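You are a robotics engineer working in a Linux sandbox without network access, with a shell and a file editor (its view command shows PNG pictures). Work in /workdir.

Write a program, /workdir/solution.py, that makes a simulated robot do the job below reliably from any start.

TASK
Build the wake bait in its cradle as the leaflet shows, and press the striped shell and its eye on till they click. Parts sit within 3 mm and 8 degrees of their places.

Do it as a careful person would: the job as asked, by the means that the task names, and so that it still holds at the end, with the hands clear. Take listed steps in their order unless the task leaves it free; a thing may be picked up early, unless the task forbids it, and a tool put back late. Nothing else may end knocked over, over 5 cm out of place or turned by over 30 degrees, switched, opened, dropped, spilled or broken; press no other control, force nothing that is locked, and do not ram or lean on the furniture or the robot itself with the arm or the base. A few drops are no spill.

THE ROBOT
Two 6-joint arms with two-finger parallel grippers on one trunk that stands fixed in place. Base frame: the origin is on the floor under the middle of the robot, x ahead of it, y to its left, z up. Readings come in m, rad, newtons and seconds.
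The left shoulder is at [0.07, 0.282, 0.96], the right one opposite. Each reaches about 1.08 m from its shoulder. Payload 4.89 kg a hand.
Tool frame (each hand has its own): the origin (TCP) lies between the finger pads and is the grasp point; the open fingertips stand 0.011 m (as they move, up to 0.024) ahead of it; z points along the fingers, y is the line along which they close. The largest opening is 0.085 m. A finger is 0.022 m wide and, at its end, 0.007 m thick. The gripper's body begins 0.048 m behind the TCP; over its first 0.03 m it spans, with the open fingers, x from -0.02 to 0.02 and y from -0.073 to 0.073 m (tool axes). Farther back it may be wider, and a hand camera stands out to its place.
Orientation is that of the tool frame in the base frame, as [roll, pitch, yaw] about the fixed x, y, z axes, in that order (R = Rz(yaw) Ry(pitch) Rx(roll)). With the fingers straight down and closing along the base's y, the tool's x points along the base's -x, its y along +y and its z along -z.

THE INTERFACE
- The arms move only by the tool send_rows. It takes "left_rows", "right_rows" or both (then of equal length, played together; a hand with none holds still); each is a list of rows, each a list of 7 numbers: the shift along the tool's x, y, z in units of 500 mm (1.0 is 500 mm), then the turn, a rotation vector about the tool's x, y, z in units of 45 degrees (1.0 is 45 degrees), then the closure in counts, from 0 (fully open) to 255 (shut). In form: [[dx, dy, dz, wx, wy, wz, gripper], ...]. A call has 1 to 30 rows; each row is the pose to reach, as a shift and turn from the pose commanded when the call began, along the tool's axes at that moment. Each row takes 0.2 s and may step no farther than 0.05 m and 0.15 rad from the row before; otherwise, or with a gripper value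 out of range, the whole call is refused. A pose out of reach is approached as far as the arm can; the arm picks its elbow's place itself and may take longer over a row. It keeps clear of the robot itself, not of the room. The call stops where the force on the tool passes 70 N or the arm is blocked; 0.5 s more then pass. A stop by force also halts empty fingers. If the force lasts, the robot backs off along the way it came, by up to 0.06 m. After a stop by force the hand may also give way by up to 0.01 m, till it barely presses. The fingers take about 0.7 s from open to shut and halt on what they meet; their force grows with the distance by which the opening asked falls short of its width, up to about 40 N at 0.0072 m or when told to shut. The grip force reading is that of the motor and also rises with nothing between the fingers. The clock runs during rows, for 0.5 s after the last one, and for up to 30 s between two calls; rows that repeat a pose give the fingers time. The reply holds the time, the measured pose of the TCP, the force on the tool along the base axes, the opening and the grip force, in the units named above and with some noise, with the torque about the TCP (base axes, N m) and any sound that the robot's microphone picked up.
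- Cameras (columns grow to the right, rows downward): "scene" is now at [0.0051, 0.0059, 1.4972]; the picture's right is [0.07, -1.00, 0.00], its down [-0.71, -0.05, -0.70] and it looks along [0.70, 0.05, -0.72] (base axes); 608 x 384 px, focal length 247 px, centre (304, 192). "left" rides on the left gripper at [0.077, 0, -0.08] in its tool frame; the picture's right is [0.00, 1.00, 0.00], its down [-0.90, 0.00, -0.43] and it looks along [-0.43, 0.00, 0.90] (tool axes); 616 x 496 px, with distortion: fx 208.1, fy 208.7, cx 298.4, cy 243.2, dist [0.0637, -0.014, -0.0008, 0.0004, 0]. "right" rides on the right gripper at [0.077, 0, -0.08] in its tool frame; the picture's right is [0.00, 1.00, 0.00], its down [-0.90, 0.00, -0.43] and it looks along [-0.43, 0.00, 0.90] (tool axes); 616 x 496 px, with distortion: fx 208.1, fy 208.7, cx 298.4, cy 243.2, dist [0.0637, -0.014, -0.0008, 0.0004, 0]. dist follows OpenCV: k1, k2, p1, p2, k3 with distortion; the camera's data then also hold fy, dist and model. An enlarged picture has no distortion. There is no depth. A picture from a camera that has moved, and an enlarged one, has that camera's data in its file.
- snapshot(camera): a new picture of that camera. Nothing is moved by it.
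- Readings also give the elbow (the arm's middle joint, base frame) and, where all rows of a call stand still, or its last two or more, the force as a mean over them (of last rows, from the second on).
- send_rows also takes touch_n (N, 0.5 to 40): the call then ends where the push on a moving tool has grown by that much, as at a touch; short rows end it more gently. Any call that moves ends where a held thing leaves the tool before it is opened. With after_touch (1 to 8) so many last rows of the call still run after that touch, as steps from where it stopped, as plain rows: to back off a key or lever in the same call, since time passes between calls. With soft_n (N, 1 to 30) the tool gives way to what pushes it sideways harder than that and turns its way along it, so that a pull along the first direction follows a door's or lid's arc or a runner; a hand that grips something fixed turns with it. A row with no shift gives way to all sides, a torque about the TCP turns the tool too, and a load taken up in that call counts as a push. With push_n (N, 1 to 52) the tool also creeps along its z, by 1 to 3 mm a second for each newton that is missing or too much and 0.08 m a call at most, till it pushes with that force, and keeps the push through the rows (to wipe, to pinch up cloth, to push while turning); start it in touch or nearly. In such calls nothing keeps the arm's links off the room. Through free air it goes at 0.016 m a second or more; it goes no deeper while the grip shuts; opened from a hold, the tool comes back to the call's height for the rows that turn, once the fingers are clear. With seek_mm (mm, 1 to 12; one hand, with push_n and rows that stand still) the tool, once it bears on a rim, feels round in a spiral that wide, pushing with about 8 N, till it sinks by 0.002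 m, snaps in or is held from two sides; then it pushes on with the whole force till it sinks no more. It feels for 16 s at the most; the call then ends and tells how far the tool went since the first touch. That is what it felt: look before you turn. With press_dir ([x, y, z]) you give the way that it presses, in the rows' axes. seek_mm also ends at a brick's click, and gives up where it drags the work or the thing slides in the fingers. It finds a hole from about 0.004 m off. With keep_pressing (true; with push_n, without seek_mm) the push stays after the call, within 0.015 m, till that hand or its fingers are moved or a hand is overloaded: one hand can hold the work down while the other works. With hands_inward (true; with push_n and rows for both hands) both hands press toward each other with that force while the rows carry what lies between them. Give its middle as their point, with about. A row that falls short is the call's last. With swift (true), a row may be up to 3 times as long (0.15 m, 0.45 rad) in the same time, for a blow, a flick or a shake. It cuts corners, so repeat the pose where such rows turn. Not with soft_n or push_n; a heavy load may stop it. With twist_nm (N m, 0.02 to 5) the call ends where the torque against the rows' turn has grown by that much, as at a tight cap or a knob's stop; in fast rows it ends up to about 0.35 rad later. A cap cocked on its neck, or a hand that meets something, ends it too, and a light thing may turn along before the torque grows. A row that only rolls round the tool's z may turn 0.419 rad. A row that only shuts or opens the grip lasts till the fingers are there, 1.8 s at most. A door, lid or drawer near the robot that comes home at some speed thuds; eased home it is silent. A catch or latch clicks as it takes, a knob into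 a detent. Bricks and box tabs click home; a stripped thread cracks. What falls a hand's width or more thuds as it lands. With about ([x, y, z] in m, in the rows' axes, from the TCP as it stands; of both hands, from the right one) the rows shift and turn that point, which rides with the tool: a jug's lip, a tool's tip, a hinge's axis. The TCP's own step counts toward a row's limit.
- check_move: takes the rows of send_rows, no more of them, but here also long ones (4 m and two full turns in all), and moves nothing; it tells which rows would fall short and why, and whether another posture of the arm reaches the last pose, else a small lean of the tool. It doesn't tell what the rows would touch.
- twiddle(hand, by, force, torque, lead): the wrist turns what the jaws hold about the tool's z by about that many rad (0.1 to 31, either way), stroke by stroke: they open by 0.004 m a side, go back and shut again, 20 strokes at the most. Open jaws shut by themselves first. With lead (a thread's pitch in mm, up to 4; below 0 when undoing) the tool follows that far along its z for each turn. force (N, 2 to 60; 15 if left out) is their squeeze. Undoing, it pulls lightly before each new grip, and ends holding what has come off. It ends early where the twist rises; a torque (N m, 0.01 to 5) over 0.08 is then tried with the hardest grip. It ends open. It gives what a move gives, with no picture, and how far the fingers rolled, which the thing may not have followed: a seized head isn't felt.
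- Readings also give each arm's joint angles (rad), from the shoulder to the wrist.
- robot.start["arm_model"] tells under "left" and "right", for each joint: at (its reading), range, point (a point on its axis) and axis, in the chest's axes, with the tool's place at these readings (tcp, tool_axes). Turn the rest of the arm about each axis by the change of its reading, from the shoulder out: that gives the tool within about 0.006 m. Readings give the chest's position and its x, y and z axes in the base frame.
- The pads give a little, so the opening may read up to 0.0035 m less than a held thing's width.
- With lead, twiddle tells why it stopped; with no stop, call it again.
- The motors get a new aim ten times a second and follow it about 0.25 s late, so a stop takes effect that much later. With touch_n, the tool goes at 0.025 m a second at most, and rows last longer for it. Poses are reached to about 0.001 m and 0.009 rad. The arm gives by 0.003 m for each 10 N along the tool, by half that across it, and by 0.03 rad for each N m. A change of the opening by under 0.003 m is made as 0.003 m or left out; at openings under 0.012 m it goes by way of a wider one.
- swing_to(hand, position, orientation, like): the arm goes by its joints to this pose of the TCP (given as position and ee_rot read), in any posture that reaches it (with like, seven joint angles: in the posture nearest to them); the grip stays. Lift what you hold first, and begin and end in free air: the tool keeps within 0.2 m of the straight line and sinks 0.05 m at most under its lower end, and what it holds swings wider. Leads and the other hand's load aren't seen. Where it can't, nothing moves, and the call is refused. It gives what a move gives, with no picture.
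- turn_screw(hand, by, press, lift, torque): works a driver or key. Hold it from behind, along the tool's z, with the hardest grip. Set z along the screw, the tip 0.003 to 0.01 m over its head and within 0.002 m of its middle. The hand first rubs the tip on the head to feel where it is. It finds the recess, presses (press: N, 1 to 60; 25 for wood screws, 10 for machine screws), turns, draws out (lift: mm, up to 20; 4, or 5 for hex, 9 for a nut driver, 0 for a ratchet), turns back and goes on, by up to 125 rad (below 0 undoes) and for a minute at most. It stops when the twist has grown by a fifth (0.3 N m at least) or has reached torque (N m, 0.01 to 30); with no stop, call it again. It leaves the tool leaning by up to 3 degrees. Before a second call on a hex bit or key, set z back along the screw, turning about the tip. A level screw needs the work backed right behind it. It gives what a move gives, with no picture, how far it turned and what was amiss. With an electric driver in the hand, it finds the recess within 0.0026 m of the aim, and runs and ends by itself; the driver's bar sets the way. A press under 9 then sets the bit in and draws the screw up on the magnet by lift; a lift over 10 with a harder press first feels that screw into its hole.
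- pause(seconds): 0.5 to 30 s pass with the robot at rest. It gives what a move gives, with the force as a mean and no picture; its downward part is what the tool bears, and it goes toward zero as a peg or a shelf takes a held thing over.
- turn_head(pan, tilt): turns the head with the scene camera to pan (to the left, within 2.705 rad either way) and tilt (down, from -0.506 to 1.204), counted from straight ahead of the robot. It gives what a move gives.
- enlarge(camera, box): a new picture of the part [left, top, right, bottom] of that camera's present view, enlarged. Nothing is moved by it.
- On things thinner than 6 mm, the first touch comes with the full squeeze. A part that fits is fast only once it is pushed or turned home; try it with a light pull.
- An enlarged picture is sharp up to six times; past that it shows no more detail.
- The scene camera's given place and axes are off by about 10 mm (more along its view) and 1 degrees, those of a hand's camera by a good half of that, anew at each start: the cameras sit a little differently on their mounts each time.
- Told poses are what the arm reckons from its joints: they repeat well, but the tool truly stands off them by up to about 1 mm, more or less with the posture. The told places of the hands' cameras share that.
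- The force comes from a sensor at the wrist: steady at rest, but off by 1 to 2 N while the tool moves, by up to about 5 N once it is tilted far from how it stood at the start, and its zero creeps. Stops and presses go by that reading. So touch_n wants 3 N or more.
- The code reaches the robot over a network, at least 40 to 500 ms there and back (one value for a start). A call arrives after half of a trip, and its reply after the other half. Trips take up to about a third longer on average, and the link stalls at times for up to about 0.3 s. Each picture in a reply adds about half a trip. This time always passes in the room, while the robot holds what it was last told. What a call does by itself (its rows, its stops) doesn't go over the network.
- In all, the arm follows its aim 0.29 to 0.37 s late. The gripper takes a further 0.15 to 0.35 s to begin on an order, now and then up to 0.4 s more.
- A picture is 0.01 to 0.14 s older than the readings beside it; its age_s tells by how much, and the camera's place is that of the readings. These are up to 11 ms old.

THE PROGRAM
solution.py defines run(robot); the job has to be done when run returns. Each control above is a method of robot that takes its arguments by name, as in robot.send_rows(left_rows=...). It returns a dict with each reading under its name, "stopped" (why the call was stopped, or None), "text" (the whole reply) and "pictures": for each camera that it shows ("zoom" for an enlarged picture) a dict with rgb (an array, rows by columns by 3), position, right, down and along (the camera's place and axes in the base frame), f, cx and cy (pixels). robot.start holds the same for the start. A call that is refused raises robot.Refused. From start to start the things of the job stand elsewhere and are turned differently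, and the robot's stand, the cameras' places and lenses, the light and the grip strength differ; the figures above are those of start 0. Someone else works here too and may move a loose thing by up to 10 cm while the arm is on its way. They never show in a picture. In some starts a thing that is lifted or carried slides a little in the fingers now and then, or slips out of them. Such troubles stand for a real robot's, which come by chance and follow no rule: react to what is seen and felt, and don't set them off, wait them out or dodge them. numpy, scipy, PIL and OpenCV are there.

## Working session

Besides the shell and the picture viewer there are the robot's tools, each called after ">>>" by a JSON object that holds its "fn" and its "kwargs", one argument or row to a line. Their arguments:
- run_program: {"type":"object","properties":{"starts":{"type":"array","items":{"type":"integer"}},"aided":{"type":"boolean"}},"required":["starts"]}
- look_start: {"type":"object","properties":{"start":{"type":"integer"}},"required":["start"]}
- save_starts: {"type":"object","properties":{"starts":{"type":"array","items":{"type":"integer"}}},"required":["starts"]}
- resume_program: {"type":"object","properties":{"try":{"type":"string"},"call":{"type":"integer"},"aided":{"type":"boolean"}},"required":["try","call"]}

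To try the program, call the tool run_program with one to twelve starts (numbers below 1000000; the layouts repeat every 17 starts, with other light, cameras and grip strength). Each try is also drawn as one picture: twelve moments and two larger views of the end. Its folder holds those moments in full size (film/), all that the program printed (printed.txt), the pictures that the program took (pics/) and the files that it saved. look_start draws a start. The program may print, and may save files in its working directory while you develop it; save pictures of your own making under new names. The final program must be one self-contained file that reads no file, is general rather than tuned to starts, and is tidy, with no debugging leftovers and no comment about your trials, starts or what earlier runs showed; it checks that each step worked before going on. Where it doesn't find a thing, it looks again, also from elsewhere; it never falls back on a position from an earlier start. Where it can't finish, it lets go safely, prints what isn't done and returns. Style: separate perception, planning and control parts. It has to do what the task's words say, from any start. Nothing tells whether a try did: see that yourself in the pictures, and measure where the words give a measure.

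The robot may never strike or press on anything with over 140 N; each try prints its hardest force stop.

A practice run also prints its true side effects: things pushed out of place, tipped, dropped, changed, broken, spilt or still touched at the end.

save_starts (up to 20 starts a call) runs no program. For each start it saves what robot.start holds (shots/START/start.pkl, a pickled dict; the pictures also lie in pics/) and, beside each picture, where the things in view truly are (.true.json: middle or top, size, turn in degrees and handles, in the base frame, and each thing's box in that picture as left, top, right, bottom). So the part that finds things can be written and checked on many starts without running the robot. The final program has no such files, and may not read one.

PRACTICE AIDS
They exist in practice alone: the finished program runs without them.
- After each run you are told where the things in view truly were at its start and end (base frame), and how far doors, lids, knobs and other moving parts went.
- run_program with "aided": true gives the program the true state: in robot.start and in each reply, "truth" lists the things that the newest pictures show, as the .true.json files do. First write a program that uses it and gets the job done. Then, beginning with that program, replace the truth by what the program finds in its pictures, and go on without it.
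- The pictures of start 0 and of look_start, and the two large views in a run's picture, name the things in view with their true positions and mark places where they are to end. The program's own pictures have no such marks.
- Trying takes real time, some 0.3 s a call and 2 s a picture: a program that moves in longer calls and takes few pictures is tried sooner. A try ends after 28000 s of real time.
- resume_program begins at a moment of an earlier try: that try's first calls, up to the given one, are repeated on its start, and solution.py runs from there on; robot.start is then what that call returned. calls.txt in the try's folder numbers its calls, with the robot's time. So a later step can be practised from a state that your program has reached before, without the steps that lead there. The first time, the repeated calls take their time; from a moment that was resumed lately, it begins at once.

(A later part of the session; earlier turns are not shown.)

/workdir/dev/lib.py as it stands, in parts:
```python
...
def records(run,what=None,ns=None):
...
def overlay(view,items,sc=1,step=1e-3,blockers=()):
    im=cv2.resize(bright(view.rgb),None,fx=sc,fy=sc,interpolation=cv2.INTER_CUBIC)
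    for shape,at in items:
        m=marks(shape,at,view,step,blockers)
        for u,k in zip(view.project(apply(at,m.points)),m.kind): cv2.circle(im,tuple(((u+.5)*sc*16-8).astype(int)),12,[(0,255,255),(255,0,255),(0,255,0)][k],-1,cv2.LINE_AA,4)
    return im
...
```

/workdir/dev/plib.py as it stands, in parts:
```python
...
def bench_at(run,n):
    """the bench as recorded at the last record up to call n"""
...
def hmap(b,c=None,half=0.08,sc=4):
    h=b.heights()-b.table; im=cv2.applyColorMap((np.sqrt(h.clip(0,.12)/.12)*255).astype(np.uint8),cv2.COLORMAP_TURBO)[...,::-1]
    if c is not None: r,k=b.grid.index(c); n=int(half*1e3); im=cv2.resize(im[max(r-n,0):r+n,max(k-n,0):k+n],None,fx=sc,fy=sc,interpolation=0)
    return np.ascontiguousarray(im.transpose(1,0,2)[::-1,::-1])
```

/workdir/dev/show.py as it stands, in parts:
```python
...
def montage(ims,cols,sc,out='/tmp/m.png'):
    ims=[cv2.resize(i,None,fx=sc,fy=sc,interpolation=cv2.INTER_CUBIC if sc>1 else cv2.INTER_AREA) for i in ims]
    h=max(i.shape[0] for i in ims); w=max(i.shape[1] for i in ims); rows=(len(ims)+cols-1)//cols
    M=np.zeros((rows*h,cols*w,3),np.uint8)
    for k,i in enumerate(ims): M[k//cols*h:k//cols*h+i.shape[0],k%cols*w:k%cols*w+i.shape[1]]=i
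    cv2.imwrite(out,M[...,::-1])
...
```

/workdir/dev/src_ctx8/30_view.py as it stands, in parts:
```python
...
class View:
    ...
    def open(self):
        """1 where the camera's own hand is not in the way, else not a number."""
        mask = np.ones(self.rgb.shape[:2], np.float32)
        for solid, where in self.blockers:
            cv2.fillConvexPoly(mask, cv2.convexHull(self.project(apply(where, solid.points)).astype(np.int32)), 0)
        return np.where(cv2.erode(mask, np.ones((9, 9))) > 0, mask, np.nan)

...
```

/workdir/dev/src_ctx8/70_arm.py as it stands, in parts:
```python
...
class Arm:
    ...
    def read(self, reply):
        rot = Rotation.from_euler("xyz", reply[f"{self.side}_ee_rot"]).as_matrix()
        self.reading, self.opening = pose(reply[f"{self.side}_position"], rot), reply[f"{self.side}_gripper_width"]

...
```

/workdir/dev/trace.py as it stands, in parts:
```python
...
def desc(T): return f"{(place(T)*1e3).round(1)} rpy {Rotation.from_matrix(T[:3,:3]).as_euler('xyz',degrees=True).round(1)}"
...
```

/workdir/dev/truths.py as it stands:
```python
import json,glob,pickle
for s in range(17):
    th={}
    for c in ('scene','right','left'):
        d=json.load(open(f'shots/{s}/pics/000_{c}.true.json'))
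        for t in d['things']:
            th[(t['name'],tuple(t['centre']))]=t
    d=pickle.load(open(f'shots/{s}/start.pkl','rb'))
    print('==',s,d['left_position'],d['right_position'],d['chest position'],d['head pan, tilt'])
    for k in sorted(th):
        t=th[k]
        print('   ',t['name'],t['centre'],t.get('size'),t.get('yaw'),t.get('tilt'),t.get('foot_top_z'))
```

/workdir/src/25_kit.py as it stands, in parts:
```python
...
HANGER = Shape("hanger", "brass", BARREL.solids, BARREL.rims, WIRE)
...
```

View /workdir/runs/029_start3/film.png

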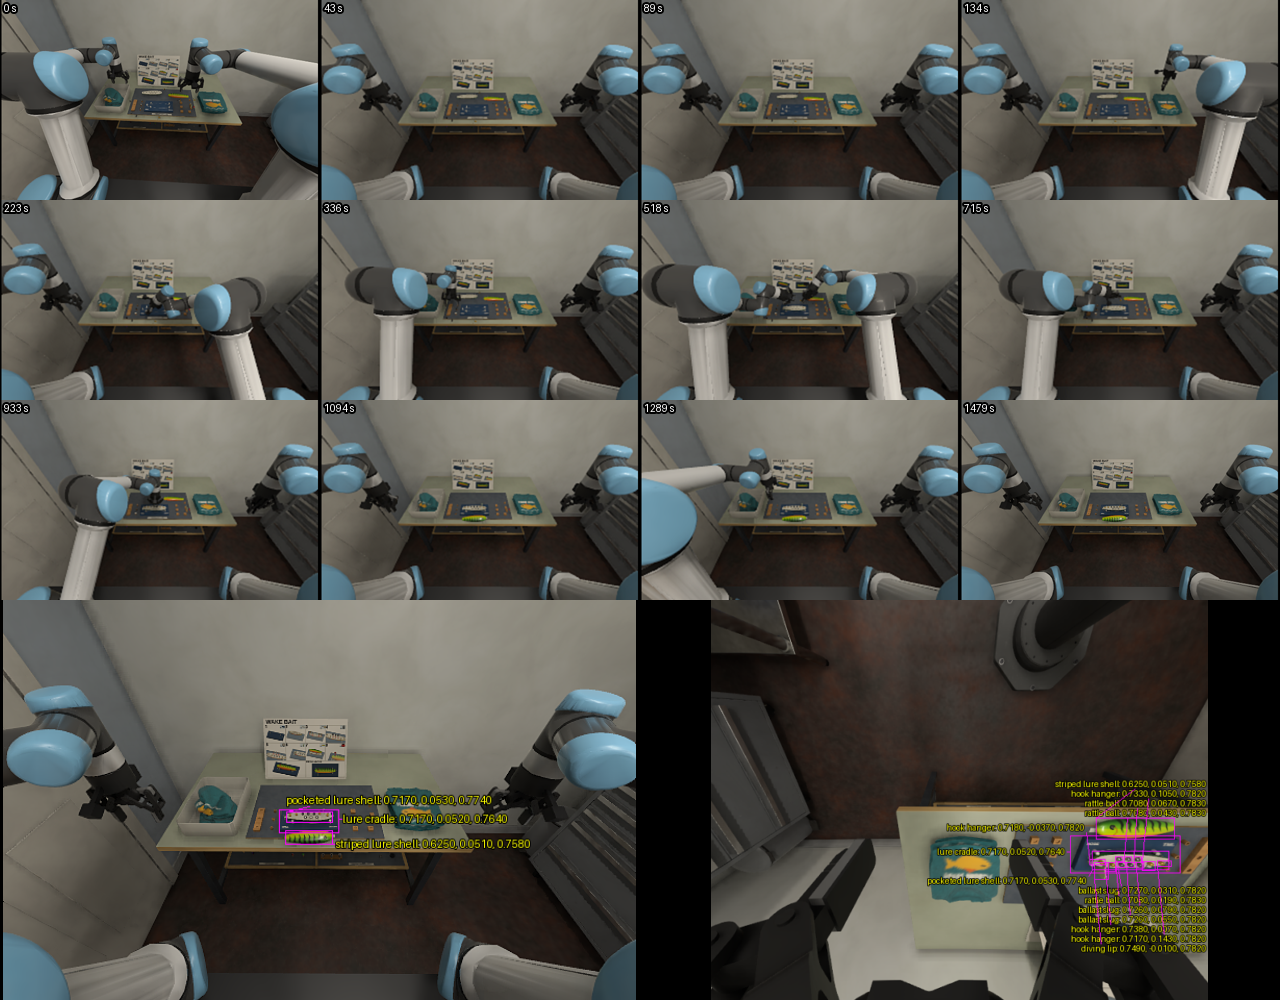

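```bash
cd /workdir; grep -n "BUILT rear belly" runs/029_start11/trace.txt; grep -n "hanger" runs/029_start11/trace.txt | head -12 | cut -c1-220; awk '/BUILT rear belly/{f=1} f' runs/029_start11/trace.txt | cut -c1-200 | head -120
```

```text
98:[ 243   112] BUILT rear belly hanger
25:[  76    36]    close [829. 100. 758.] hanger 0.56/0.93=0.523 [829.7 100.8 758.3] rpy [  0.1  -0.  -89.8] TRUE e0.8 t0
26:[  82    39]    close [960.  26. 759.] hanger 0.55/0.90=0.498 [960.7  27.  758.7] rpy [  0.2  -0.1 -62.3] TRUE e1.5 t0
27:[  88    41]    close [ 714. -128.  759.] hanger 0.55/0.92=0.506 [ 714.6 -128.2  758.5] rpy [-0.1 -0.2 64.7] TRUE e1.0 t0
32:[ 120    54]    close [ 828. -220.  745.] hanger 0.51/0.93=0.469 [ 828.2 -220.4  745.3] rpy [90.6  0.  -7.7] TRUE e1.2 t90
57:[ 187   106]    plan from_bench hanger@[830. 101. 758.] (0.18 route[L pick(lean 0/0 yaw 105 w10 o21) put(lean 0/1 yaw -75 w10 o14)])
58:[ 187   106] pick left hanger@[830. 101. 758.] (lean 0/0 yaw 105 w10 o21)
60:[ 191   106]    fit approach hanger 0.93 moved [-0.97 -0.41 -0.04] TRUE e0.7 t0
62:[ 196   107]    in hand hanger 0.97 [ 0.2  0.4 25.9] rpy [179.7  -0.4  15.1] change [ 0.22  0.43 -0.12] [-0.2 -0.4  0.1] TRUE e0.8 t1
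64:[ 196   107] insert left <nose hanger> (lean 0/0 yaw -75 w10 o14)
65:[ 199   107]    in hand hanger 0.98 [ 0.2  0.3 26.1] rpy [-179.8   -0.3   15.4] change [-0.04 -0.09  0.16] [0.5 0.2 0.3] TRUE e1.2 t1
69:[ 206   107]    fit sits hanger 0.85 moved [ 0.2 -0.2 -1.3] rpy [ 0.  -0.1  1. ] TRUE e1.6 t2
70:[ 206   107] BUILT nose hanger
[ 243   112] BUILT rear belly hanger
[ 243   114]    plan from_bench hanger@[ 828. -220.  746.] (8.56 route[R pick(lean 29/0 yaw 82 w34 o45)])
[ 243   114] pick right hanger@[ 828. -220.  746.] (lean 29/0 yaw 82 w34 o45)
[ 244   114]    jaws 45.0 -> 45.1
[ 248   114]    fit approach hanger 0.92 moved [ 0.03 -0.01  0.16] TRUE e1.4 t90
[ 251   114]    jaws 27.3 -> 27.5
[ 252   114]    jaws 45.0 -> 45.1
[ 254   114] !! pick Trouble the right hand closed on nothing
[ 254   114] find_again hanger@[ 828. -220.  746.]
[ 261   115]    fit confirm hanger 0.50 moved [ 2.1 -0.5  0.7] rpy [ 1.1 -6.2 -1.2] TRUE e1.9 t90
[ 261   116]    close [ 828. -220.  746.] hanger 0.50/0.93=0.468 [ 830.8 -221.4  745.2] rpy [-89.7   0.3 -20.9] TRUE e1.0 t90
[ 261   121]    plan from_bench hanger@[ 831. -221.  746.] (17.24 route[R pick(lean 29/0 yaw 69 w34 o40)])
[ 261   122]    plan rake hanger@[ 831. -221.  746.] (inf None)
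[ 261   122] pick right hanger@[ 831. -221.  746.] (lean 29/0 yaw 69 w34 o40)
[ 262   122]    jaws 40.0 -> 40.5
[ 264   123]    fit approach hanger 0.85 moved [-0.19 -0.09 -0.08] TRUE e0.9 t90
[ 266   123]    touched [ 0.06  0.14 49.09]
[ 267   123] !! pick Trouble something is in the way of the right hand
[ 267   123] find_again hanger@[ 831. -222.  746.]
[ 274   124]    fit confirm hanger 0.91 moved [0.2 0.2 0.2] rpy [ 0.2 -0.6 -0.2] TRUE e1.2 t90
[ 274   129]    plan from_bench hanger@[ 831. -221.  746.] (18.74 route[R pick(lean 29/0 yaw 69 w34 o40)])
[ 274   130]    plan rake hanger@[ 831. -221.  746.] (inf None)
[ 274   130] pick right hanger@[ 831. -221.  746.] (lean 29/0 yaw 69 w34 o40)
[ 275   130]    jaws 40.0 -> 40.0
[ 277   130]    fit approach hanger 0.86 moved [-0.1  -0.16 -0.04] TRUE e1.1 t90
[ 279   130]    touched [ 0.34  1.09 47.19]
[ 280   130] !! pick Trouble something is in the way of the right hand
[ 280   130] find_again hanger@[ 831. -222.  746.]
[ 287   131]    fit confirm hanger 0.91 moved [-0.   0.4  0.1] rpy [ 0.2 -0.6 -0.2] TRUE e1.0 t90
[ 287   136]    plan from_bench hanger@[ 831. -221.  746.] (19.60 route[R pick(lean 0/14 yaw -110 w10 o21)])
[ 287   137]    plan rake hanger@[ 831. -221.  746.] (inf None)
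[ 287   137] pick right hanger@[ 831. -221.  746.] (lean 0/14 yaw -110 w10 o21)
[ 288   137]    jaws 21.0 -> 20.9
[ 291   138]    fit approach hanger 0.94 moved [-0.46  0.51 -0.06] TRUE e1.0 t90
[ 294   138]    jaws 4.5 -> 4.0
[ 295   138]    jaws 21.0 -> 20.9
[ 297   138] !! pick Trouble the right hand closed on nothing
[ 297   138] find_again hanger@[ 830. -221.  746.]
[ 305   139]    fit confirm hanger 0.86 moved [2.2 0.4 0.3] rpy [-0.5  0.3  1.6] TRUE e0.7 t90
[ 305   144]    plan from_bench hanger@[ 832. -221.  746.] (20.10 route[R pick(lean 0/-14 yaw 68 w10 o21)])
[ 305   145]    plan rake hanger@[ 832. -221.  746.] (inf None)
[ 305   145] pick right hanger@[ 832. -221.  746.] (lean 0/-14 yaw 68 w10 o21)
[ 306   145]    jaws 21.0 -> 21.1
[ 308   145]    fit approach hanger 0.83 moved [ 0.16 -0.36  0.03] TRUE e1.2 t90
[ 311   145]    jaws 4.5 -> 0.0
[ 312   145]    jaws 21.0 -> 20.9
[ 314   145] !! pick Trouble the right hand closed on nothing
[ 314   145] find_again hanger@[ 833. -222.  746.]
[ 321   146]    fit confirm hanger 0.91 moved [2.7 0.5 0.4] rpy [ 0.1 -0.9  0.8] TRUE e1.6 t90
[ 321   151]    plan from_bench hanger@[ 835. -222.  746.] (21.21 route[R pick(lean 29/0 yaw 69 w34 o40)])
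[ 321   151]    plan rake hanger@[ 835. -222.  746.] (inf None)
[ 321   151] pick right hanger@[ 835. -222.  746.] (lean 29/0 yaw 69 w34 o40)
[ 322   152]    jaws 40.0 -> 40.0
[ 324   152]    fit approach hanger 0.86 moved [-0.18 -0.09 -0.07] TRUE e1.4 t90
[ 326   152]    touched [ 0.08 -0.23 49.36]
[ 327   152] !! pick Trouble something is in the way of the right hand
[ 327   152] find_again hanger@[ 835. -223.  746.]
[ 334   153]    fit confirm hanger 0.90 moved [0.2 0.5 0.3] rpy [-0.  -0.8 -0.5] TRUE e1.7 t90
[ 334   157]    plan from_bench hanger@[ 835. -222.  746.] (21.60 route[R pick(lean 0/14 yaw -110 w10 o16)])
[ 334   158]    plan rake hanger@[ 835. -222.  746.] (inf None)
[ 334   158] pick right hanger@[ 835. -222.  746.] (lean 0/14 yaw -110 w10 o16)
[ 335   158]    jaws 16.0 -> 16.5
[ 338   158]    fit approach hanger 0.92 moved [-0.29  0.28 -0.06] TRUE e1.5 t90
[ 341   158]    jaws 4.5 -> 0.0
[ 342   158]    jaws 16.0 -> 16.1
[ 344   158] !! pick Trouble the right hand closed on nothing
[ 344   158] find_again hanger@[ 835. -222.  746.]
[ 352   159]    fit confirm hanger 0.86 moved [2.1 0.3 0.3] rpy [-0.3  0.2  1.7] TRUE e0.5 t90
[ 352   163]    plan from_bench hanger@[ 837. -222.  746.] (22.29 route[R pick(lean 0/-14 yaw 68 w10 o16)])
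[ 352   164]    plan rake hanger@[ 837. -222.  746.] (inf None)
[ 352   164] pick right hanger@[ 837. -222.  746.] (lean 0/-14 yaw 68 w10 o16)
[ 353   164]    jaws 16.0 -> 16.5
[ 355   165]    fit approach hanger 0.69 moved [ 0.2  -0.58  0.08] TRUE e1.2 t90
[ 358   165]    jaws 4.5 -> 0.0
[ 359   165]    jaws 16.0 -> 16.1
[ 361   165] !! pick Trouble the right hand closed on nothing
[ 361   165] find_again hanger@[ 837. -223.  746.]
[ 368   166]    fit confirm hanger 0.48 moved [1.3 0.7 1.2] rpy [-2.4  0.1  0.5] TRUE e0.9 t90
[ 368   167]    close [ 837. -223.  746.] hanger 0.51/0.93=0.475 [ 840.7 -223.3  745.2] rpy [-89.9  -0.1 -20.2] TRUE e1.1 t90
[ 368   172]    plan from_bench hanger@[ 841. -223.  746.] (22.41 route[R pick(lean 29/0 yaw 69 w34 o45)])
[ 368   173]    plan rake hanger@[ 841. -223.  746.] (inf None)
[ 368   173] pick right hanger@[ 841. -223.  746.] (lean 29/0 yaw 69 w34 o45)
[ 369   173]    jaws 45.0 -> 45.1
[ 371   173]    fit approach hanger 0.88 moved [-0.26 -0.33 -0.04] TRUE e1.3 t90
[ 373   173]    touched [ 0.6   0.25 45.87]
[ 374   173] !! pick Trouble something is in the way of the right hand
[ 374   173] find_again hanger@[ 840. -224.  746.]
[ 381   174]    fit confirm hanger 0.92 moved [0.1 0.5 0.4] rpy [ 0.4 -0.6  0.2] TRUE e1.1 t90
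[ 381   179]    plan from_bench hanger@[ 841. -223.  746.] (22.51 route[R pick(lean 0/14 yaw -110 w10 o16)])
[ 381   180]    plan rake hanger@[ 841. -223.  746.] (inf None)
[ 381   180] pick right hanger@[ 841. -223.  746.] (lean 0/14 yaw -110 w10 o16)
[ 382   180]    jaws 16.0 -> 16.1
[ 385   180]    fit approach hanger 0.94 moved [-0.29  0.09 -0.01] TRUE e1.0 t90
[ 388   180]    STOPPED stopped in row 2 (right hand): the held thing left the tool; the commanded pose is now the measured one
[ 389   180] !! pick Slip a part slipped out of the right hand
[ 389   180] write_off right
[ 389   180] find_again hanger@[ 840. -223.  746.]
[ 397   181]    fit confirm hanger 0.43 moved [-0.7  0.2  0.1] rpy [-2.1 -0.8  1.1] TRUE e4.0 t90
[ 397   183]    close [ 840. -223.  746.] hanger 0.52/0.91=0.473 [ 844.3 -224.5  745.5] rpy [-89.7  -1.4 -19.7] TRUE e1.1 t90
[ 397   188]    plan from_bench hanger@[ 844. -225.  746.] (21.42 route[R pick(lean 0/0 yaw 70 w34 o40)])
[ 397   189]    plan rake hanger@[ 844. -225.  746.] (inf None)
[ 397   189] pick right hanger@[ 844. -225.  746.] (lean 0/0 yaw 70 w34 o40)
[ 398   189]    jaws 40.0 -> 40.0
[ 400   189]    fit approach hanger 0.31 moved [ 0.23 -0.3  -0.06] TRUE e1.4 t90
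[ 400   189] !! pick Trouble the hanger is not where it was
[ 400   189] find_again hanger@[ 844. -225.  746.]
[ 407   190]    fit confirm hanger 0.90 moved [0.4 0.5 0.3] rpy [0.3 0.2 0.2] TRUE e1.2 t90
[ 407   195]    plan from_bench hanger@[ 845. -224.  746.] (22.91 route[R pick(lean 19/0 yaw 70 w34 o45)])
[ 407   196]    plan rake hanger@[ 845. -224.  746.] (inf None)
[ 407   196] pick right hanger@[ 845. -224.  746.] (lean 19/0 yaw 70 w34 o45)
[ 408   197]    jaws 45.0 -> 44.9
[ 410   197]    fit approach hanger 0.96 moved [-0.15 -0.21 -0.09] TRUE e1.4 t90
[ 412   197]    touched [ 0.47 -0.4  44.81]
[ 413   197] !! pick Trouble something is in the way of the right hand
[ 413   197] find_again hanger@[ 845. -225.  746.]
[ 420   198]    fit confirm hanger 0.90 moved [0.  0.6 0.1] rpy [ 0.3 -0.2  1.1] TRUE e1.2 t90
[ 420   202]    plan from_bench hanger@[ 845. -224.  746.] (23.79 route[R pick(lean 0/0 yaw 70 w34 o40)])
[ 420   203]    plan rake hanger@[ 845. -224.  746.] (inf None)
[ 420   203] pick right hanger@[ 845. -224.  746.] (lean 0/0 yaw 70 w34 o40)
[ 421   203]    jaws 40.0 -> 39.6
```

```bash
cd /workdir; cat > /tmp/a.py <<'E'
exec(open('/workdir/dev/plib.py').read())
ims=[]
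for r in records('029_start11',None,[120,248,261,264,291]):
    print(r['n'],r['what'])
    for v in r['views'][:2 if r['what']=='close' else 1]:
        ims.append(overlay(v,[(HANGER,r['pose'])] if 'pose' in r else [],1,1.5e-3))
b=bench_at('029_start11',248)
ims.append(hmap(b,np.array([.83,-.22,0]),0.08,3))
print(desc(b.board))
montage(ims,3,0.9)
E
python3 /tmp/a.py; cat src/50_kin.py
```

```text
120 close
248 approach
261 confirm
261 close
264 approach
291 approach
[797.   74.9 749.2] rpy [  0.   0. 180.]
# ======================================================================================
# Planning: reach, clearance and paths
# ======================================================================================

class Kinematics:
    """Closed-form joint angles of one arm in its elbow-up posture."""

    def __init__(self, model, chest):
        moving = [0, 1, 3, 4, 5, 6]
        points, axes = np.array(model["point"])[moving] + chest, unit(np.array(model["axis"])[moving])
        tcp, ahead = np.array(model["tcp"]) + chest, np.array(model["tool_axes"][2])
        self.limits = np.array(model["range"])[moving]
        self.base = points[0]
        self.upper, self.fore = (np.linalg.norm(np.cross(points[i + 1] - points[i], axes[1])) for i in (1, 2))
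        self.link = abs((points[5] - points[4]) @ axes[4])
        self.hand = (tcp - points[4]) @ ahead
        self.offset = (tcp - self.hand * ahead - self.base) @ axes[1]
        self.mirror = np.sign(axes[0][2])

    def solve(self, tool):
        """For tool poses: the room left to the limits (m), the shoulder's pan, the hand's roll, and the wrist's joints."""
        ahead = tool[..., :3, 2]
        wrist = place(tool) - self.hand * ahead
        v = wrist - self.base
        pan = np.arctan2(v[..., 1], v[..., 0]) - np.arcsin(np.clip(self.offset / np.hypot(v[..., 0], v[..., 1]), -1, 1))
        forward = np.stack([np.cos(pan), np.sin(pan), 0 * pan], -1)
        side = np.cross(Z, forward)
        link = unit(np.cross(ahead, side))
        inner = wrist - self.link * link
        out, up = ((inner - self.base) * forward).sum(-1), (inner - self.base)[..., 2]
        span = np.hypot(out, up)
        roll = np.arctan2(-(tool[..., :3, 0] * np.cross(link, ahead)).sum(-1), -(tool[..., :3, 0] * link).sum(-1))
        room = np.minimum.reduce([self.upper + self.fore - span, span - 0.25,
                                  0.1 * (self.limits[5, 1] - abs(roll)),
                                  0.1 * (0.93 - abs((ahead * side).sum(-1)))])
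        outer = inner - self.offset * side
        joints = np.stack([wrist, inner, outer, outer + 0.2 * (self.base + 0.1 * Z - outer)], -2)
        return room, pan, roll, joints

    def room(self, tool):
        return self.solve(tool)[0]

    def split(self, tool):
        """A tool pose as its lean (a rotation vector) and its yaw, unwound the way the wrist has to turn."""
        lean = swing(-Z, tool[..., :3, 2])
        _, pan, roll, _ = self.solve(tool)
        near = pan + roll
        return rotvec(lean), near + wrap(heading(inv(lean) @ tool @ DOWN) - near)

    def between(self, start, goal, step, turn_step):
        """Poses on the way from start to goal, the goal included."""
        (lean0, yaw0), (lean1, yaw1) = self.split(start), self.split(goal)
        travel = place(goal) - place(start)
        angle = np.linalg.norm(lean1 - lean0) + abs(yaw1 - yaw0)
        count = max(1, int(np.ceil(max(np.linalg.norm(travel) / step, angle / turn_step))))
        s = np.arange(1, count + 1) / count
        rot = turn(lean0 + s[:, None] * (lean1 - lean0)) @ tool_turn(yaw0 + s * (yaw1 - yaw0))
        return pose(place(start) + s[:, None] * travel, rot[:, :3, :3])


class Terrain:
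    """Heights of what stands on the bench, for asking how near a point comes to anything above a floor level."""

    RADII = np.array([0, 1, 2, 3, 4, 6, 8, 11, 15, 20, 26]) * MM

    def __init__(self, grid, heights, floor):
        self.grid, self.floor = grid, floor
        levels = [np.where(heights > floor + 1.5 * MM, heights, 0).astype(np.float32)]
        for radius, last in zip(self.RADII[1:], self.RADII):
            source, growth = (levels[0], radius) if radius < 5 * MM else (levels[-1], radius - last)
            levels.append(cv2.dilate(source, grid.disc(growth)))
        self.levels = np.stack(levels, -1)
        self.sideways = np.r_[0, self.RADII[:-1] + grid.cell / 2]

    def gap(self, points):
        rows, columns = self.grid.index(points)
        gaps = np.full(rows.shape, self.RADII[-1])
        near = points[..., 2] < self.levels[rows, columns, -1] + self.RADII[-1]
        above = points[near][:, 2:] - self.levels[rows[near], columns[near]]
        gaps[near] = np.hypot(self.sideways, above.clip(0)).min(1)
        return gaps

    def clearance(self, kin, tools, opening, sweep=0.0):
        """How near the hand and wrist come to anything, for each tool pose."""
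        points, berths = hand_points(round(opening / MM), round(sweep / MM))
        wrist = (kin.solve(tools)[3][:, :, None] + WRIST_BULGE).reshape(len(tools), -1, 3)
        return np.minimum((self.gap(apply(tools, points)) - berths).min(1), self.gap(wrist).min(1) - 10 * MM)


def cheapest(costs, size=60):
    """The indices of the finite costs from the least upward, in batches."""
    order = np.argsort(costs)[:np.isfinite(costs).sum()]
    return [order[i:i + size] for i in range(0, len(order), size)]


def arm_cloud(kin, tool, opening):
    """A search tree of points over a hand and its wrist."""
    wrist = (kin.solve(tool)[3][:, None] + np.vstack([WRIST_BULGE, -WRIST_BULGE])).reshape(-1, 3)
    return cKDTree(np.vstack([apply(tool, hand_points(round(opening / MM))[0]), wrist]))


def plan_path(kin, start, goal, opening, terrain, other, load=np.zeros((1, 3))):
    """Tool poses that lead from start to goal clear of the terrain and of the other arm's points.

    The load is given as points in the tool's frame.
    """
    def gaps(tools):
        near = np.vstack([hand_points(round(opening / MM))[0][::7], load])
        apart = other.query(apply(tools, near), distance_upper_bound=0.03)[0].min(1)
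        return np.minimum.reduce([terrain.clearance(kin, tools, opening), terrain.gap(apply(tools, load)).min(1), apart])

    def raised(tool, height, retreat):
        return nudged(tool, np.r_[unit((kin.base - place(tool)) * [1, 1, 0]) * retreat + max(height - tool[2, 3], 0) * Z, 0 * X])

    def sideways(tools, tool):
        return np.linalg.norm((place(tools) - place(tool))[:, :2], axis=1) + 0.1 * np.linalg.norm(rotvec(tools @ inv(tool)), axis=1)

    start_gap, goal_gap = gaps(np.array([start, goal]))
    low, high = sorted((start[2, 3], goal[2, 3]))
    heights = [0, *(low + np.array([0.02, 0.045, 0.08, 0.12, 0.17])), high, high + 0.05]
    for retreat, height in itertools.product((0, 0.06, 0.15, 0.25), sorted(heights)):
        stops = [start, raised(start, height, 0), raised(start, height, retreat),
                 raised(goal, height, retreat), raised(goal, height, 0), goal]
        if retreat > 0.1:
            stops[1], stops[4] = raised(start, start[2, 3] + 0.02, 0), raised(goal, goal[2, 3] + 0.02, 0)
        legs = [(a, b) for a, b in zip(stops, stops[1:]) if not np.allclose(a, b)] or [(start, goal)]
        fine = np.vstack([kin.between(a, b, 0.008, 0.06) for a, b in legs])
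        if kin.room(fine).min() < min(1 * MM, kin.room(start) - MM):
            continue
        needed = np.minimum(start_gap + 0.2 * sideways(fine, start), goal_gap + 0.2 * sideways(fine, goal)) - MM
        if (gaps(fine) >= np.minimum(needed, 12 * MM)).all():
            return np.vstack([[*kin.between(a, b, 0.035, 0.12), b] for a, b in legs])
    raise Trouble("there is no free way for the hand")


def plan_view(kin, mount, yaw, target, direction, reach, terrain, bearing=0.12):
    """A tool pose of about this yaw whose camera sees a target from about the given direction and distance.

    Bearing is the angle from the tool's z toward the fingers at which the target should appear.
    Returns the pose and its cost, which is infinite if there is none.
    """
    rays = tilts(((0.15, 6), (0.3, 8), (0.5, 10), (0.75, 12)))[:, :3, :3] @ unit(direction)
    open_to_sight = terrain.gap(target + rays[:, None] * np.linspace(0.05, reach, 30)[:, None]).min(1) > 0
    rays = rays[(rays[:, 2] > 0.45) & (open_to_sight | ~open_to_sight.any())]
    turns = pairs(tilts(((0.2, 6), (0.4, 10), (0.6, 12))), spins(24) @ DOWN)[:, :3, :3]
    rays, turns = np.repeat(rays, len(turns), 0), np.tile(turns, (len(rays), 1, 1))
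    tools = pose(target + reach * rays - turns @ place(mount), turns)
    local = -np.einsum("nji,nj->ni", turns, rays)
    off = np.hypot(1.5 * (np.arctan2(-local[:, 0], local[:, 2]) - bearing), np.arctan2(local[:, 1], local[:, 2]))
    room, pan, roll, _ = kin.solve(tools)
    cost = (4 * angle_between(rays, direction) + 3 * off ** 2 + 0.5 * angle_between(turns[:, :, 2], -Z)
            + 0.15 * abs(pan + roll - yaw) + 0.3 * ramp(room, 0.03, 0.005))
    for batch in cheapest(np.where((room > 5 * MM) & (off < 0.45), cost, np.inf)):
        free = batch[terrain.clearance(kin, tools[batch], FULL_OPENING) > 14 * MM]
        if len(free):
            return tools[free[0]], cost[free[0]]
    return None, np.inf
```

View /tmp/m.png

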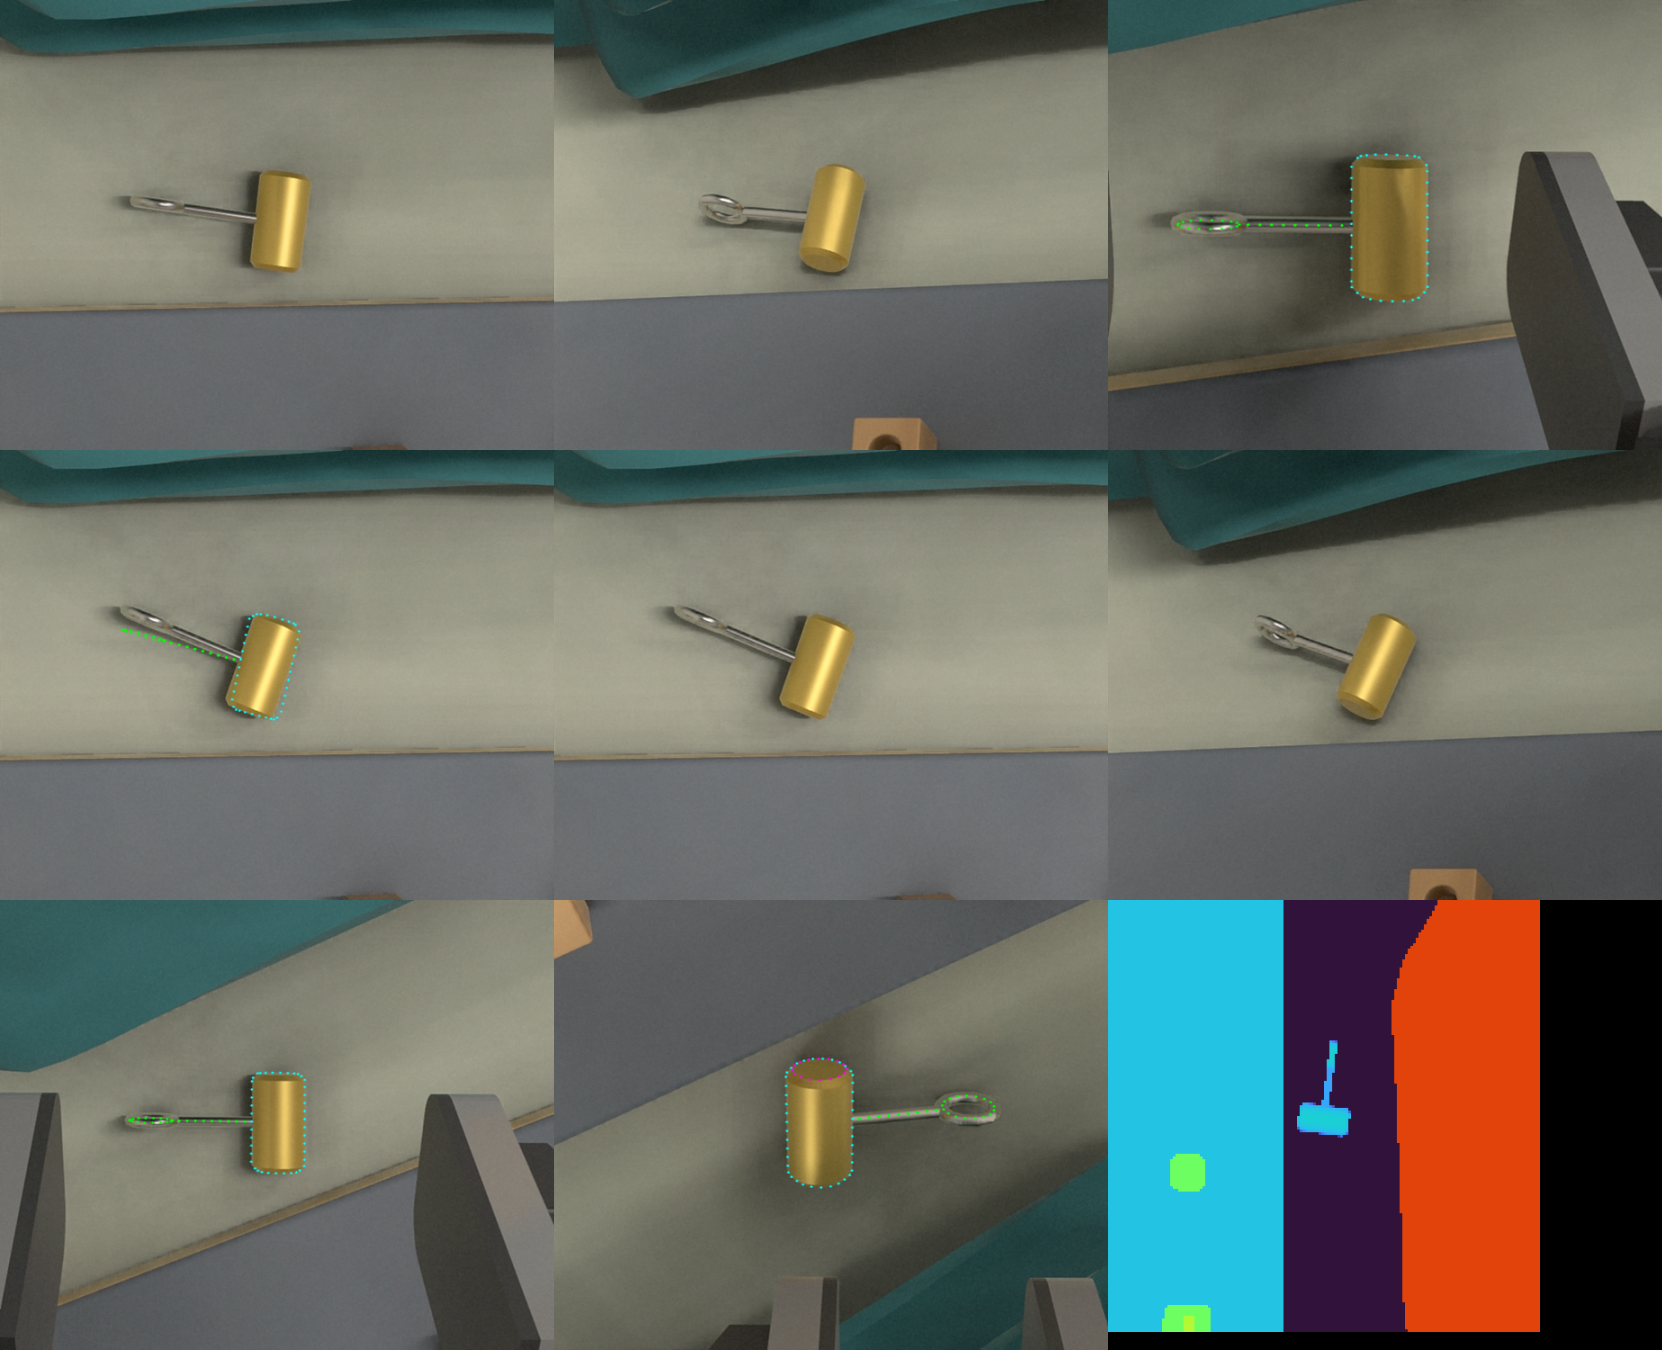

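```bash
cd /workdir; grep -h -A9 "pick.*w34" runs/029_start3/trace.txt runs/02[78]*/trace.txt | cut -c1-200 | head -60;  grep -h "] pick" runs/02[6-9]*/trace.txt | sed 's/.*pick [a-z]* //; s/@.*w/ w/; s/ o.*//' | sort | uniq -c
```

```text
[ 189   108]    plan from_bench hanger@[ 824. -270.  746.] (10.36 route[R pick(lean 19/0 yaw 104 w34 o40)])
[ 189   108] pick right hanger@[951.   8. 758.] (lean 20/0 yaw -134 w10 o21)
[ 190   108]    jaws 21.0 -> 21.5
[ 194   108]    fit approach hanger 0.96 moved [-0.13 -0.19  0.15] TRUE e1.6 t0
[ 197   108]    jaws 4.5 -> 9.9
[ 199   108]    in hand hanger 0.98 [-0.3  0.  25.9] rpy [-162.5   -9.4  -61.2] change [ 0.08  0.03 -0.03] [0.4 0.2 0.3] TRUE e0.8 t0
[ 199   108]    plan from_hand 1 route[R put(lean 20/0 yaw 31 w10 o14)]
[ 199   108] insert right <nose hanger> (lean 20/0 yaw 31 w10 o14)
[ 202   109]    in hand hanger 0.95 [-0.2 -0.  25.8] rpy [-162.3   -8.9  -62.6] change [ 0.09 -0.05 -0.1 ] [ 0.5  0.  -1.4] TRUE e1.3 t1
[ 203   109]    fit refit_base pocketed shell 0.97 moved [-0.7 -1.   0.3] rpy [ 1.1  0.1 -0. ] 
--
[ 210   114]    plan from_bench hanger@[ 824. -270.  746.] (10.36 route[R pick(lean 19/0 yaw 104 w34 o40)])
[ 210   114] pick right hanger@[607.  42. 746.] (lean 0/0 yaw 148 w2 o13)
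[ 211   114]    jaws 12.6 -> 13.6
[ 214   114]    fit approach hanger 0.99 moved [ 0.53 -0.49 -0.1 ] TRUE e1.5 t90
[ 217   114]    jaws -3.5 -> 2.0
[ 219   115]    in hand hanger 0.86 [23.7 -0.  21.5] rpy [ -90.8    0.  -179.2] change [-0.04 -0.04  0.13] [ 0.8 -0.   0.8] TRUE e1.3 t90
[ 219   115]    plan from_hand 1 route[R HANDOVER]
[ 219   115] hand_over right route[R HANDOVER]
[ 223   116]    in hand hanger 0.98 [23.9  0.  21.3] rpy [-89.7  -0.6 179.8] change [ 0.13  0.07 -0.23] [-1.2  0.6 -1. ] TRUE e0.9 t129
[ 224   116]    jaws 20.0 -> 19.7
--
[ 249   121]    plan from_bench hanger@[ 824. -270.  746.] (10.39 route[R pick(lean 19/0 yaw 104 w34 o40)])
[ 249   121] pick left hanger@[ 800. -138.  754.] (lean 0/0 yaw 89 w2 o13)
[ 250   121]    jaws 12.6 -> 13.6
[ 253   121]    fit approach hanger 0.98 moved [-0.55  0.86  0.48] TRUE e1.3 t90
[ 256   121]    jaws -3.5 -> 2.0
[ 258   122]    in hand hanger 0.92 [23.4 -0.1 21.4] rpy [-89.6   0.8 179.9] change [-0.23 -0.13 -0.06] [-0.4 -0.8 -0.1] TRUE e1.5 t90
[ 258   123]    plan from_hand 0 route[L HANDOVER]
[ 258   123] hand_over left route[L HANDOVER]
[ 260   123]    in hand hanger 0.93 [23.5 -0.1 21.3] rpy [-89.4   0.3 179.9] change [ 0.05  0.   -0.03] [-0.2  0.5 -0. ] TRUE e1.7 t132
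[ 261   123]    jaws 20.0 -> 20.0
--
[ 285   127]    plan from_bench hanger@[ 824. -270.  746.] (10.51 route[R pick(lean 19/0 yaw 104 w34 o40)])
[ 285   127] pick right hanger@[ 824. -270.  746.] (lean 19/0 yaw 104 w34 o40)
[ 286   127]    jaws 40.0 -> 39.7
[ 288   128]    fit approach hanger 0.99 moved [-0.11 -0.34  0.24] TRUE e1.4 t90
[ 291   128]    jaws 27.3 -> 33.9
[ 293   128]    in hand hanger 0.97 [-8.1 12.1 21.2] rpy [-69.7   2.4 -89.6] change [-0.11  0.06  0.15] [ 2.4 -0.3  0.4] TRUE e1.4 t90
[ 293   129]    plan from_hand 1 route[R]
[ 293   129] set_down right
[ 295   129]    lower touch True F [1.4, 0.4, 0.7] part-seat [-118.84 -106.93  -25.19]
[ 296   129]    jaws 40.0 -> 40.3
[ 297   129] find_again hanger@[824.  12. 754.]
     41 ball w14
     14 eye w14
      1 eye w5
     70 hanger w10
     15 hanger w2
     18 hanger w34
     13 lip w3
     20 pocketed shell w53
     61 slug w11
      3 striped shell w50
      1 striped shell w51
     11 striped shell w53
```

```bash
cd /workdir; awk '/BUILT rear belly/{f=1} f' runs/029_start11/trace.txt | cut -c1-200 | grep -A4 "] pick" | grep -v "^--\|find_again\|approach" | tail -n +45 | head -90; python3 dev/truths.py | grep -i "t9\|tilt\|start" | head -60
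```

```text
[ 408   197]    jaws 45.0 -> 44.9
[ 412   197]    touched [ 0.47 -0.4  44.81]
[ 413   197] !! pick Trouble something is in the way of the right hand
[ 420   203] pick right hanger@[ 845. -224.  746.] (lean 0/0 yaw 70 w34 o40)
[ 421   203]    jaws 40.0 -> 39.6
[ 423   204] !! pick Trouble the hanger is not where it was
[ 430   211] pick right hanger@[ 845. -224.  746.] (lean 0/14 yaw -109 w10 o16)
[ 431   211]    jaws 16.0 -> 16.1
[ 437   211]    STOPPED stopped in row 2 (right hand): the held thing left the tool; the commanded pose is now the measured one
[ 438   211] !! pick Slip a part slipped out of the right hand
[ 445   219] pick right hanger@[ 848. -226.  746.] (lean 0/0 yaw 70 w34 o45)
[ 446   219]    jaws 45.0 -> 45.1
[ 448   219] !! pick Trouble the hanger is not where it was
[ 455   226] pick right hanger@[ 848. -226.  746.] (lean 0/0 yaw 70 w34 o45)
[ 456   226]    jaws 45.0 -> 45.1
[ 458   226] !! pick Trouble the hanger is not where it was
[ 465   233] pick right hanger@[ 848. -226.  746.] (lean 0/14 yaw -109 w10 o16)
[ 466   233]    jaws 16.0 -> 16.1
[ 472   233]    jaws 4.5 -> 0.0
[ 473   233]    jaws 16.0 -> 16.1
[ 482   240] pick right hanger@[ 850. -226.  746.] (lean 0/0 yaw 69 w34 o45)
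[ 483   240]    jaws 45.0 -> 45.1
[ 485   240] !! pick Trouble the hanger is not where it was
[ 492   248] pick right hanger@[ 850. -226.  746.] (lean 29/0 yaw 70 w34 o45)
[ 493   248]    jaws 45.0 -> 45.1
[ 497   248]    touched [ 0.18  0.66 41.3 ]
[ 498   248] !! pick Trouble something is in the way of the right hand
[ 505   255] pick right hanger@[ 850. -226.  746.] (lean 0/14 yaw -109 w10 o21)
[ 506   256]    jaws 21.0 -> 21.1
[ 512   256]    STOPPED stopped in row 2 (right hand): the held thing left the tool; the commanded pose is now the measured one
[ 513   256] !! pick Slip a part slipped out of the right hand
[ 520   266] pick right hanger@[ 855. -228.  746.] (lean 0/0 yaw 70 w34 o45)
[ 521   266]    jaws 45.0 -> 45.1
[ 523   266] !! pick Trouble the hanger is not where it was
[ 530   274] pick right hanger@[ 855. -228.  746.] (lean 0/14 yaw -109 w10 o21)
[ 531   274]    jaws 21.0 -> 20.9
[ 537   275]    STOPPED stopped in row 2 (right hand): the held thing left the tool; the commanded pose is now the measured one
[ 538   275] !! pick Slip a part slipped out of the right hand
[ 545   285] pick right hanger@[ 859. -228.  746.] (lean 29/0 yaw 70 w34 o45)
[ 546   285]    jaws 45.0 -> 45.1
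[ 552   285]    touched [-0.52  0.03  3.35]
[ 553   285] !! pick Trouble something is in the way of the right hand
[ 560   293] pick right hanger@[ 859. -229.  746.] (lean 29/0 yaw 70 w34 o45)
[ 561   293]    jaws 45.0 -> 45.1
[ 566   293]    touched [0.19 0.71 2.14]
[ 567   293]    jaws 27.3 -> 27.5
[ 576   299] pick right hanger@[ 861. -231.  746.] (lean 9/0 yaw 57 w34 o40)
[ 577   299]    jaws 40.0 -> 39.6
[ 583   299]    jaws 27.3 -> 31.9
[ 584   299]    STOPPED stopped in row 3 (right hand): the held thing left the tool; the commanded pose is now the measured one
[ 794   432] pick right hanger@[ 863. -232.  746.] (lean 9/0 yaw 52 w34 o40)
[ 795   432]    jaws 40.0 -> 40.5
[ 800   432]    touched [ 0.13  0.03 49.09]
[ 801   432] !! pick Trouble something is in the way of the right hand
```

```bash
cd /workdir; for r in runs/02[6-9]*; do echo "== $r"; grep -B4 -A8 "left the tool" $r/trace.txt | grep "] pick\|] insert\|] hand_over\|] set_down\|STOPPED\|find_again\|close \|confirm\|large" | cut -c1-170 | sed 's/; the commanded.*//' | head -24; done 2>/dev/null | grep -v "hanger@\[ 8[3-6]" | head -150
```

```text
== runs/026_start1
== runs/027_start0
== runs/027_start10
== runs/027_start2
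== runs/027_start3
== runs/027_start4
[ 269    57] insert left <front slug> (lean 0/0 yaw 75 w11 o15)
[ 270    57]    STOPPED stopped in row 7 (left hand): the held thing left the tool
[ 270    57] find_again slug@[768. 205. 757.]
[ 277    58]    fit confirm slug 0.14 moved [ 0.2 -1.3  0.5] rpy [-1.9  0.1 -0. ] false
[ 277    58]    close [768. 205. 757.] slug 0.02/0.20=0.004 [766.  200.7 765.3] rpy [92.  75.  84.3] false
[ 309    62]    large cradle 0.91 [785.   75.8 762.1] rpy [-0.3  0.  90.2]
[ 309    62]    large striped shell 0.96 [958.2 -95.8 746.8] rpy [ -0.2  -0.  106.2]
== runs/027_start5
== runs/028_start0
== runs/028_start3
[1208   915] set_down left
[1210   915]    STOPPED stopped in row 11 (left hand): the held thing left the tool
[1243   919]    large cradle 0.79 [714.7  51.6 763.5] rpy [ 0.3 -0.2 90.8]
[1243   919]    large striped shell 0.80 [ 865.7 -122.1  748.3] rpy [ -0.2  -0.1 -93.4]
[1251   940]    close [933. 212. 753.] hanger 0.50/0.93=0.469 [933.4 212.2 754.5] rpy [ 89.9  -1.9 121.1] TRUE e1.3 t90
[1257   942]    close [768. 205. 767.] ball 0.57/0.79=0.455 [770.  204.7 766.7] rpy [-1.4 -2.4 -0.1] TRUE e1.1 t0
[1368  1028] set_down left
[1369  1029]    STOPPED stopped in row 22 (left hand): the held thing left the tool
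[1402  1033]    large cradle 0.78 [714.7  51.6 763.5] rpy [ 0.3 -0.3 90.8]
[1402  1033]    large striped shell 0.79 [ 865.7 -122.2  748.1] rpy [ -0.3  -0.1 -93.4]
[1408  1058]    close [ 705. -179.  754.] hanger 0.52/0.94=0.486 [ 704.7 -178.   753.9] rpy [ 90.1   1.5 140. ] TRUE e1.4 t90
[1414  1061]    close [ 729. -221.  771.] lip 0.42/0.73=0.306 [ 730.6 -221.1  767.5] rpy [  0.2  -0.3 -89.7] TRUE e1.3 t0
== runs/028_start4
[ 390   132] insert left <middle slug> (lean 0/-1 yaw 105 w11 o15)
[ 391   132]    STOPPED stopped in row 9 (left hand): the held thing left the tool
[ 391   132] find_again slug@[758. 284. 757.]
[ 398   133]    fit confirm slug 0.04 moved [0.9 0.5 0.8] rpy [-0.8  0.6  0.3] false
[ 398   133]    close [758. 284. 757.] slug nothing
[ 431   136]    large cradle 0.90 [784.8  74.4 763. ] rpy [  0.3   0.2 -90.2]
[ 431   137]    large striped shell 0.94 [957.7 -96.  747.6] rpy [  0.   -0.1 105.7]
== runs/028_start5
[ 283    68] pick left slug@[703. 149. 759.] (lean 0/0 yaw 11 w11 o22)
[ 290    68]    STOPPED stopped in row 6 (left hand): the held thing left the tool
[ 290    68] find_again slug@[703. 149. 758.]
[ 297    69]    fit confirm slug 0.76 moved [ 0.2 -0.7  0.4] rpy [-0.4 -0.2 -0.7] TRUE e1.3 t0
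[ 297    69] pick left slug@[833. 286. 759.] (lean 0/0 yaw 102 w11 o22)
[ 401    79] set_down right
[ 402    79]    STOPPED stopped in row 14 (right hand): the held thing left the tool
[ 402    79] find_again lip@[ 872. -107.  767.]
[ 409    80]    fit confirm lip 0.02 moved [ 1.  -0.3  0.3] rpy [ 0.1  0.8 -2.3] false
[ 409    82]    close [ 872. -107.  767.] lip nothing
[ 443    85]    large cradle 0.89 [785.6  73.2 763.5] rpy [-0.1  0.1 89.7]
[ 443    86]    large striped shell 0.77 [941.  -37.1 749.4] rpy [ -0.3  -0.2 -92.3]
== runs/028_start7
== runs/028_start8
[ 257   100] pick left hanger@[890. 124. 758.] (lean 0/0 yaw 40 w10 o21)
[ 265   101]    STOPPED stopped in row 6 (left hand): the held thing left the tool
[ 265   101] find_again hanger@[889. 126. 757.]
[ 272   101]    fit confirm hanger 0.88 moved [-2.1 -0.5  0.5] rpy [-0.2 -0.2 -5. ] TRUE e1.1 t0
[ 272   102] pick left hanger@[888. 124. 758.] (lean 0/0 yaw -144 w10 o21)
== runs/029_start11
[ 388   180]    STOPPED stopped in row 2 (right hand): the held thing left the tool
[ 397   181]    fit confirm hanger 0.43 moved [-0.7  0.2  0.1] rpy [-2.1 -0.8  1.1] TRUE e4.0 t90
[ 397   183]    close [ 840. -223.  746.] hanger 0.52/0.91=0.473 [ 844.3 -224.5  745.5] rpy [-89.7  -1.4 -19.7] TRUE e1.1 t90
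[ 437   211]    STOPPED stopped in row 2 (right hand): the held thing left the tool
[ 445   212]    fit confirm hanger 0.45 moved [-1.  -0.4 -0.2] rpy [-2.2 -0.2 -0.6] TRUE e3.9 t90
[ 445   213]    close [ 844. -224.  746.] hanger 0.51/0.92=0.471 [ 847.9 -226.   745. ] rpy [-89.8  -0.6 -19.4] TRUE e1.2 t90
[ 512   256]    STOPPED stopped in row 2 (right hand): the held thing left the tool
[ 520   257]    fit confirm hanger 0.48 moved [ 0.4 -0.1  0.1] rpy [-1.6 -0.3  0.9] TRUE e4.1 t90
[ 520   258]    close [ 850. -226.  746.] hanger 0.51/0.93=0.480 [ 854.8 -227.9  745.1] rpy [-90.1  -0.2 -19. ] TRUE e1.2 t90
[ 537   275]    STOPPED stopped in row 2 (right hand): the held thing left the tool
[ 545   276]    fit confirm hanger 0.45 moved [-0.   1.   0.4] rpy [-0.7 -0.5 -0.7] TRUE e3.6 t90
[ 545   277]    close [ 855. -228.  746.] hanger 0.51/0.94=0.481 [ 858.6 -228.5  745.2] rpy [-89.7  -0.6 -19.2] TRUE e1.2 t90
== runs/029_start12
== runs/029_start3
[ 156    98] pick left pocketed shell@[883. 127. 768.] (lean 0/0 yaw -86 w53 o64)
[ 164    99]    STOPPED stopped in row 6 (left hand): the held thing left the tool
[ 164    99] find_again pocketed shell@[883. 126. 767.]
[ 171   100]    fit confirm pocketed shell 0.09 moved [-0.2  0.6  0.1] rpy [-1.1  0.6  0.3] 
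[ 171   100]    large pocketed shell 0.98 [888.9 121.3 767.9] rpy [ 0.8 -0.1 92.3]
[ 171   101] pick left pocketed shell@[889. 121. 768.] (lean 0/0 yaw 92 w53 o64)
[ 504   166] insert right <striped shell> (lean 0/-1 yaw -89 w53 o57)
[ 506   166]    STOPPED stopped in row 15 (right hand): the held thing left the tool
[ 506   166] find_again striped shell@[658.  52. 766.]
[ 513   167]    fit confirm striped shell 0.22 moved [-0.   0.1  1.9] rpy [-3.8  0.3  0. ] 
[ 513   167]    large striped shell 0.82 [628.3  50.  747.3] rpy [ 0.7  0.5 92.9]
== runs/029_start5
[ 534   155] set_down left
[ 535   156]    STOPPED stopped in row 8 (left hand): the held thing left the tool
[ 535   156] find_again eye@[821.  -4. 772.]
[ 542   156]    fit confirm eye 0.06 moved [0.1 0.2 0.4] rpy [1.1 0.1 0.1] false
[ 542   158]    close [821.  -4. 772.] eye nothing
[ 575   162]    large cradle 0.85 [785.8  73.1 763.7] rpy [-0.2  0.  89.7]
== runs/029_start6
== runs/029_start9
[ 159    98] pick left pocketed shell@[933. 228. 768.] (lean 0/0 yaw 121 w53 o64)
[ 166    98]    STOPPED stopped in row 6 (left hand): the held thing left the tool
[ 166    98] find_again pocketed shell@[933. 228. 767.]
[ 173    99]    fit confirm pocketed shell 0.14 moved [0.1 0.2 0.4] rpy [0.4 0.6 0.2] 
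[ 173   100]    large pocketed shell 0.87 [933.8 236.5 768.8] rpy [  2.4  -0.1 -52.2]
[ 173   100] pick left pocketed shell@[934. 236. 769.] (lean 0/2 yaw -52 w53 o64)
[ 181   100]    STOPPED stopped in row 6 (left hand): the held thing left the tool
[ 181   100] find_again pocketed shell@[934. 237. 767.]
[ 188   101]    fit confirm pocketed shell 0.18 moved [-1.  -0.6 -0.1] rpy [1.1 1.  0.6] 
[ 188   102]    large pocketed shell 0.91 [929.  239.2 769.2] rpy [  1.5  -0.1 -55.1]
[ 188   102] pick left pocketed shell@[929. 239. 769.] (lean 12/-1 yaw 124 w53 o64)
```

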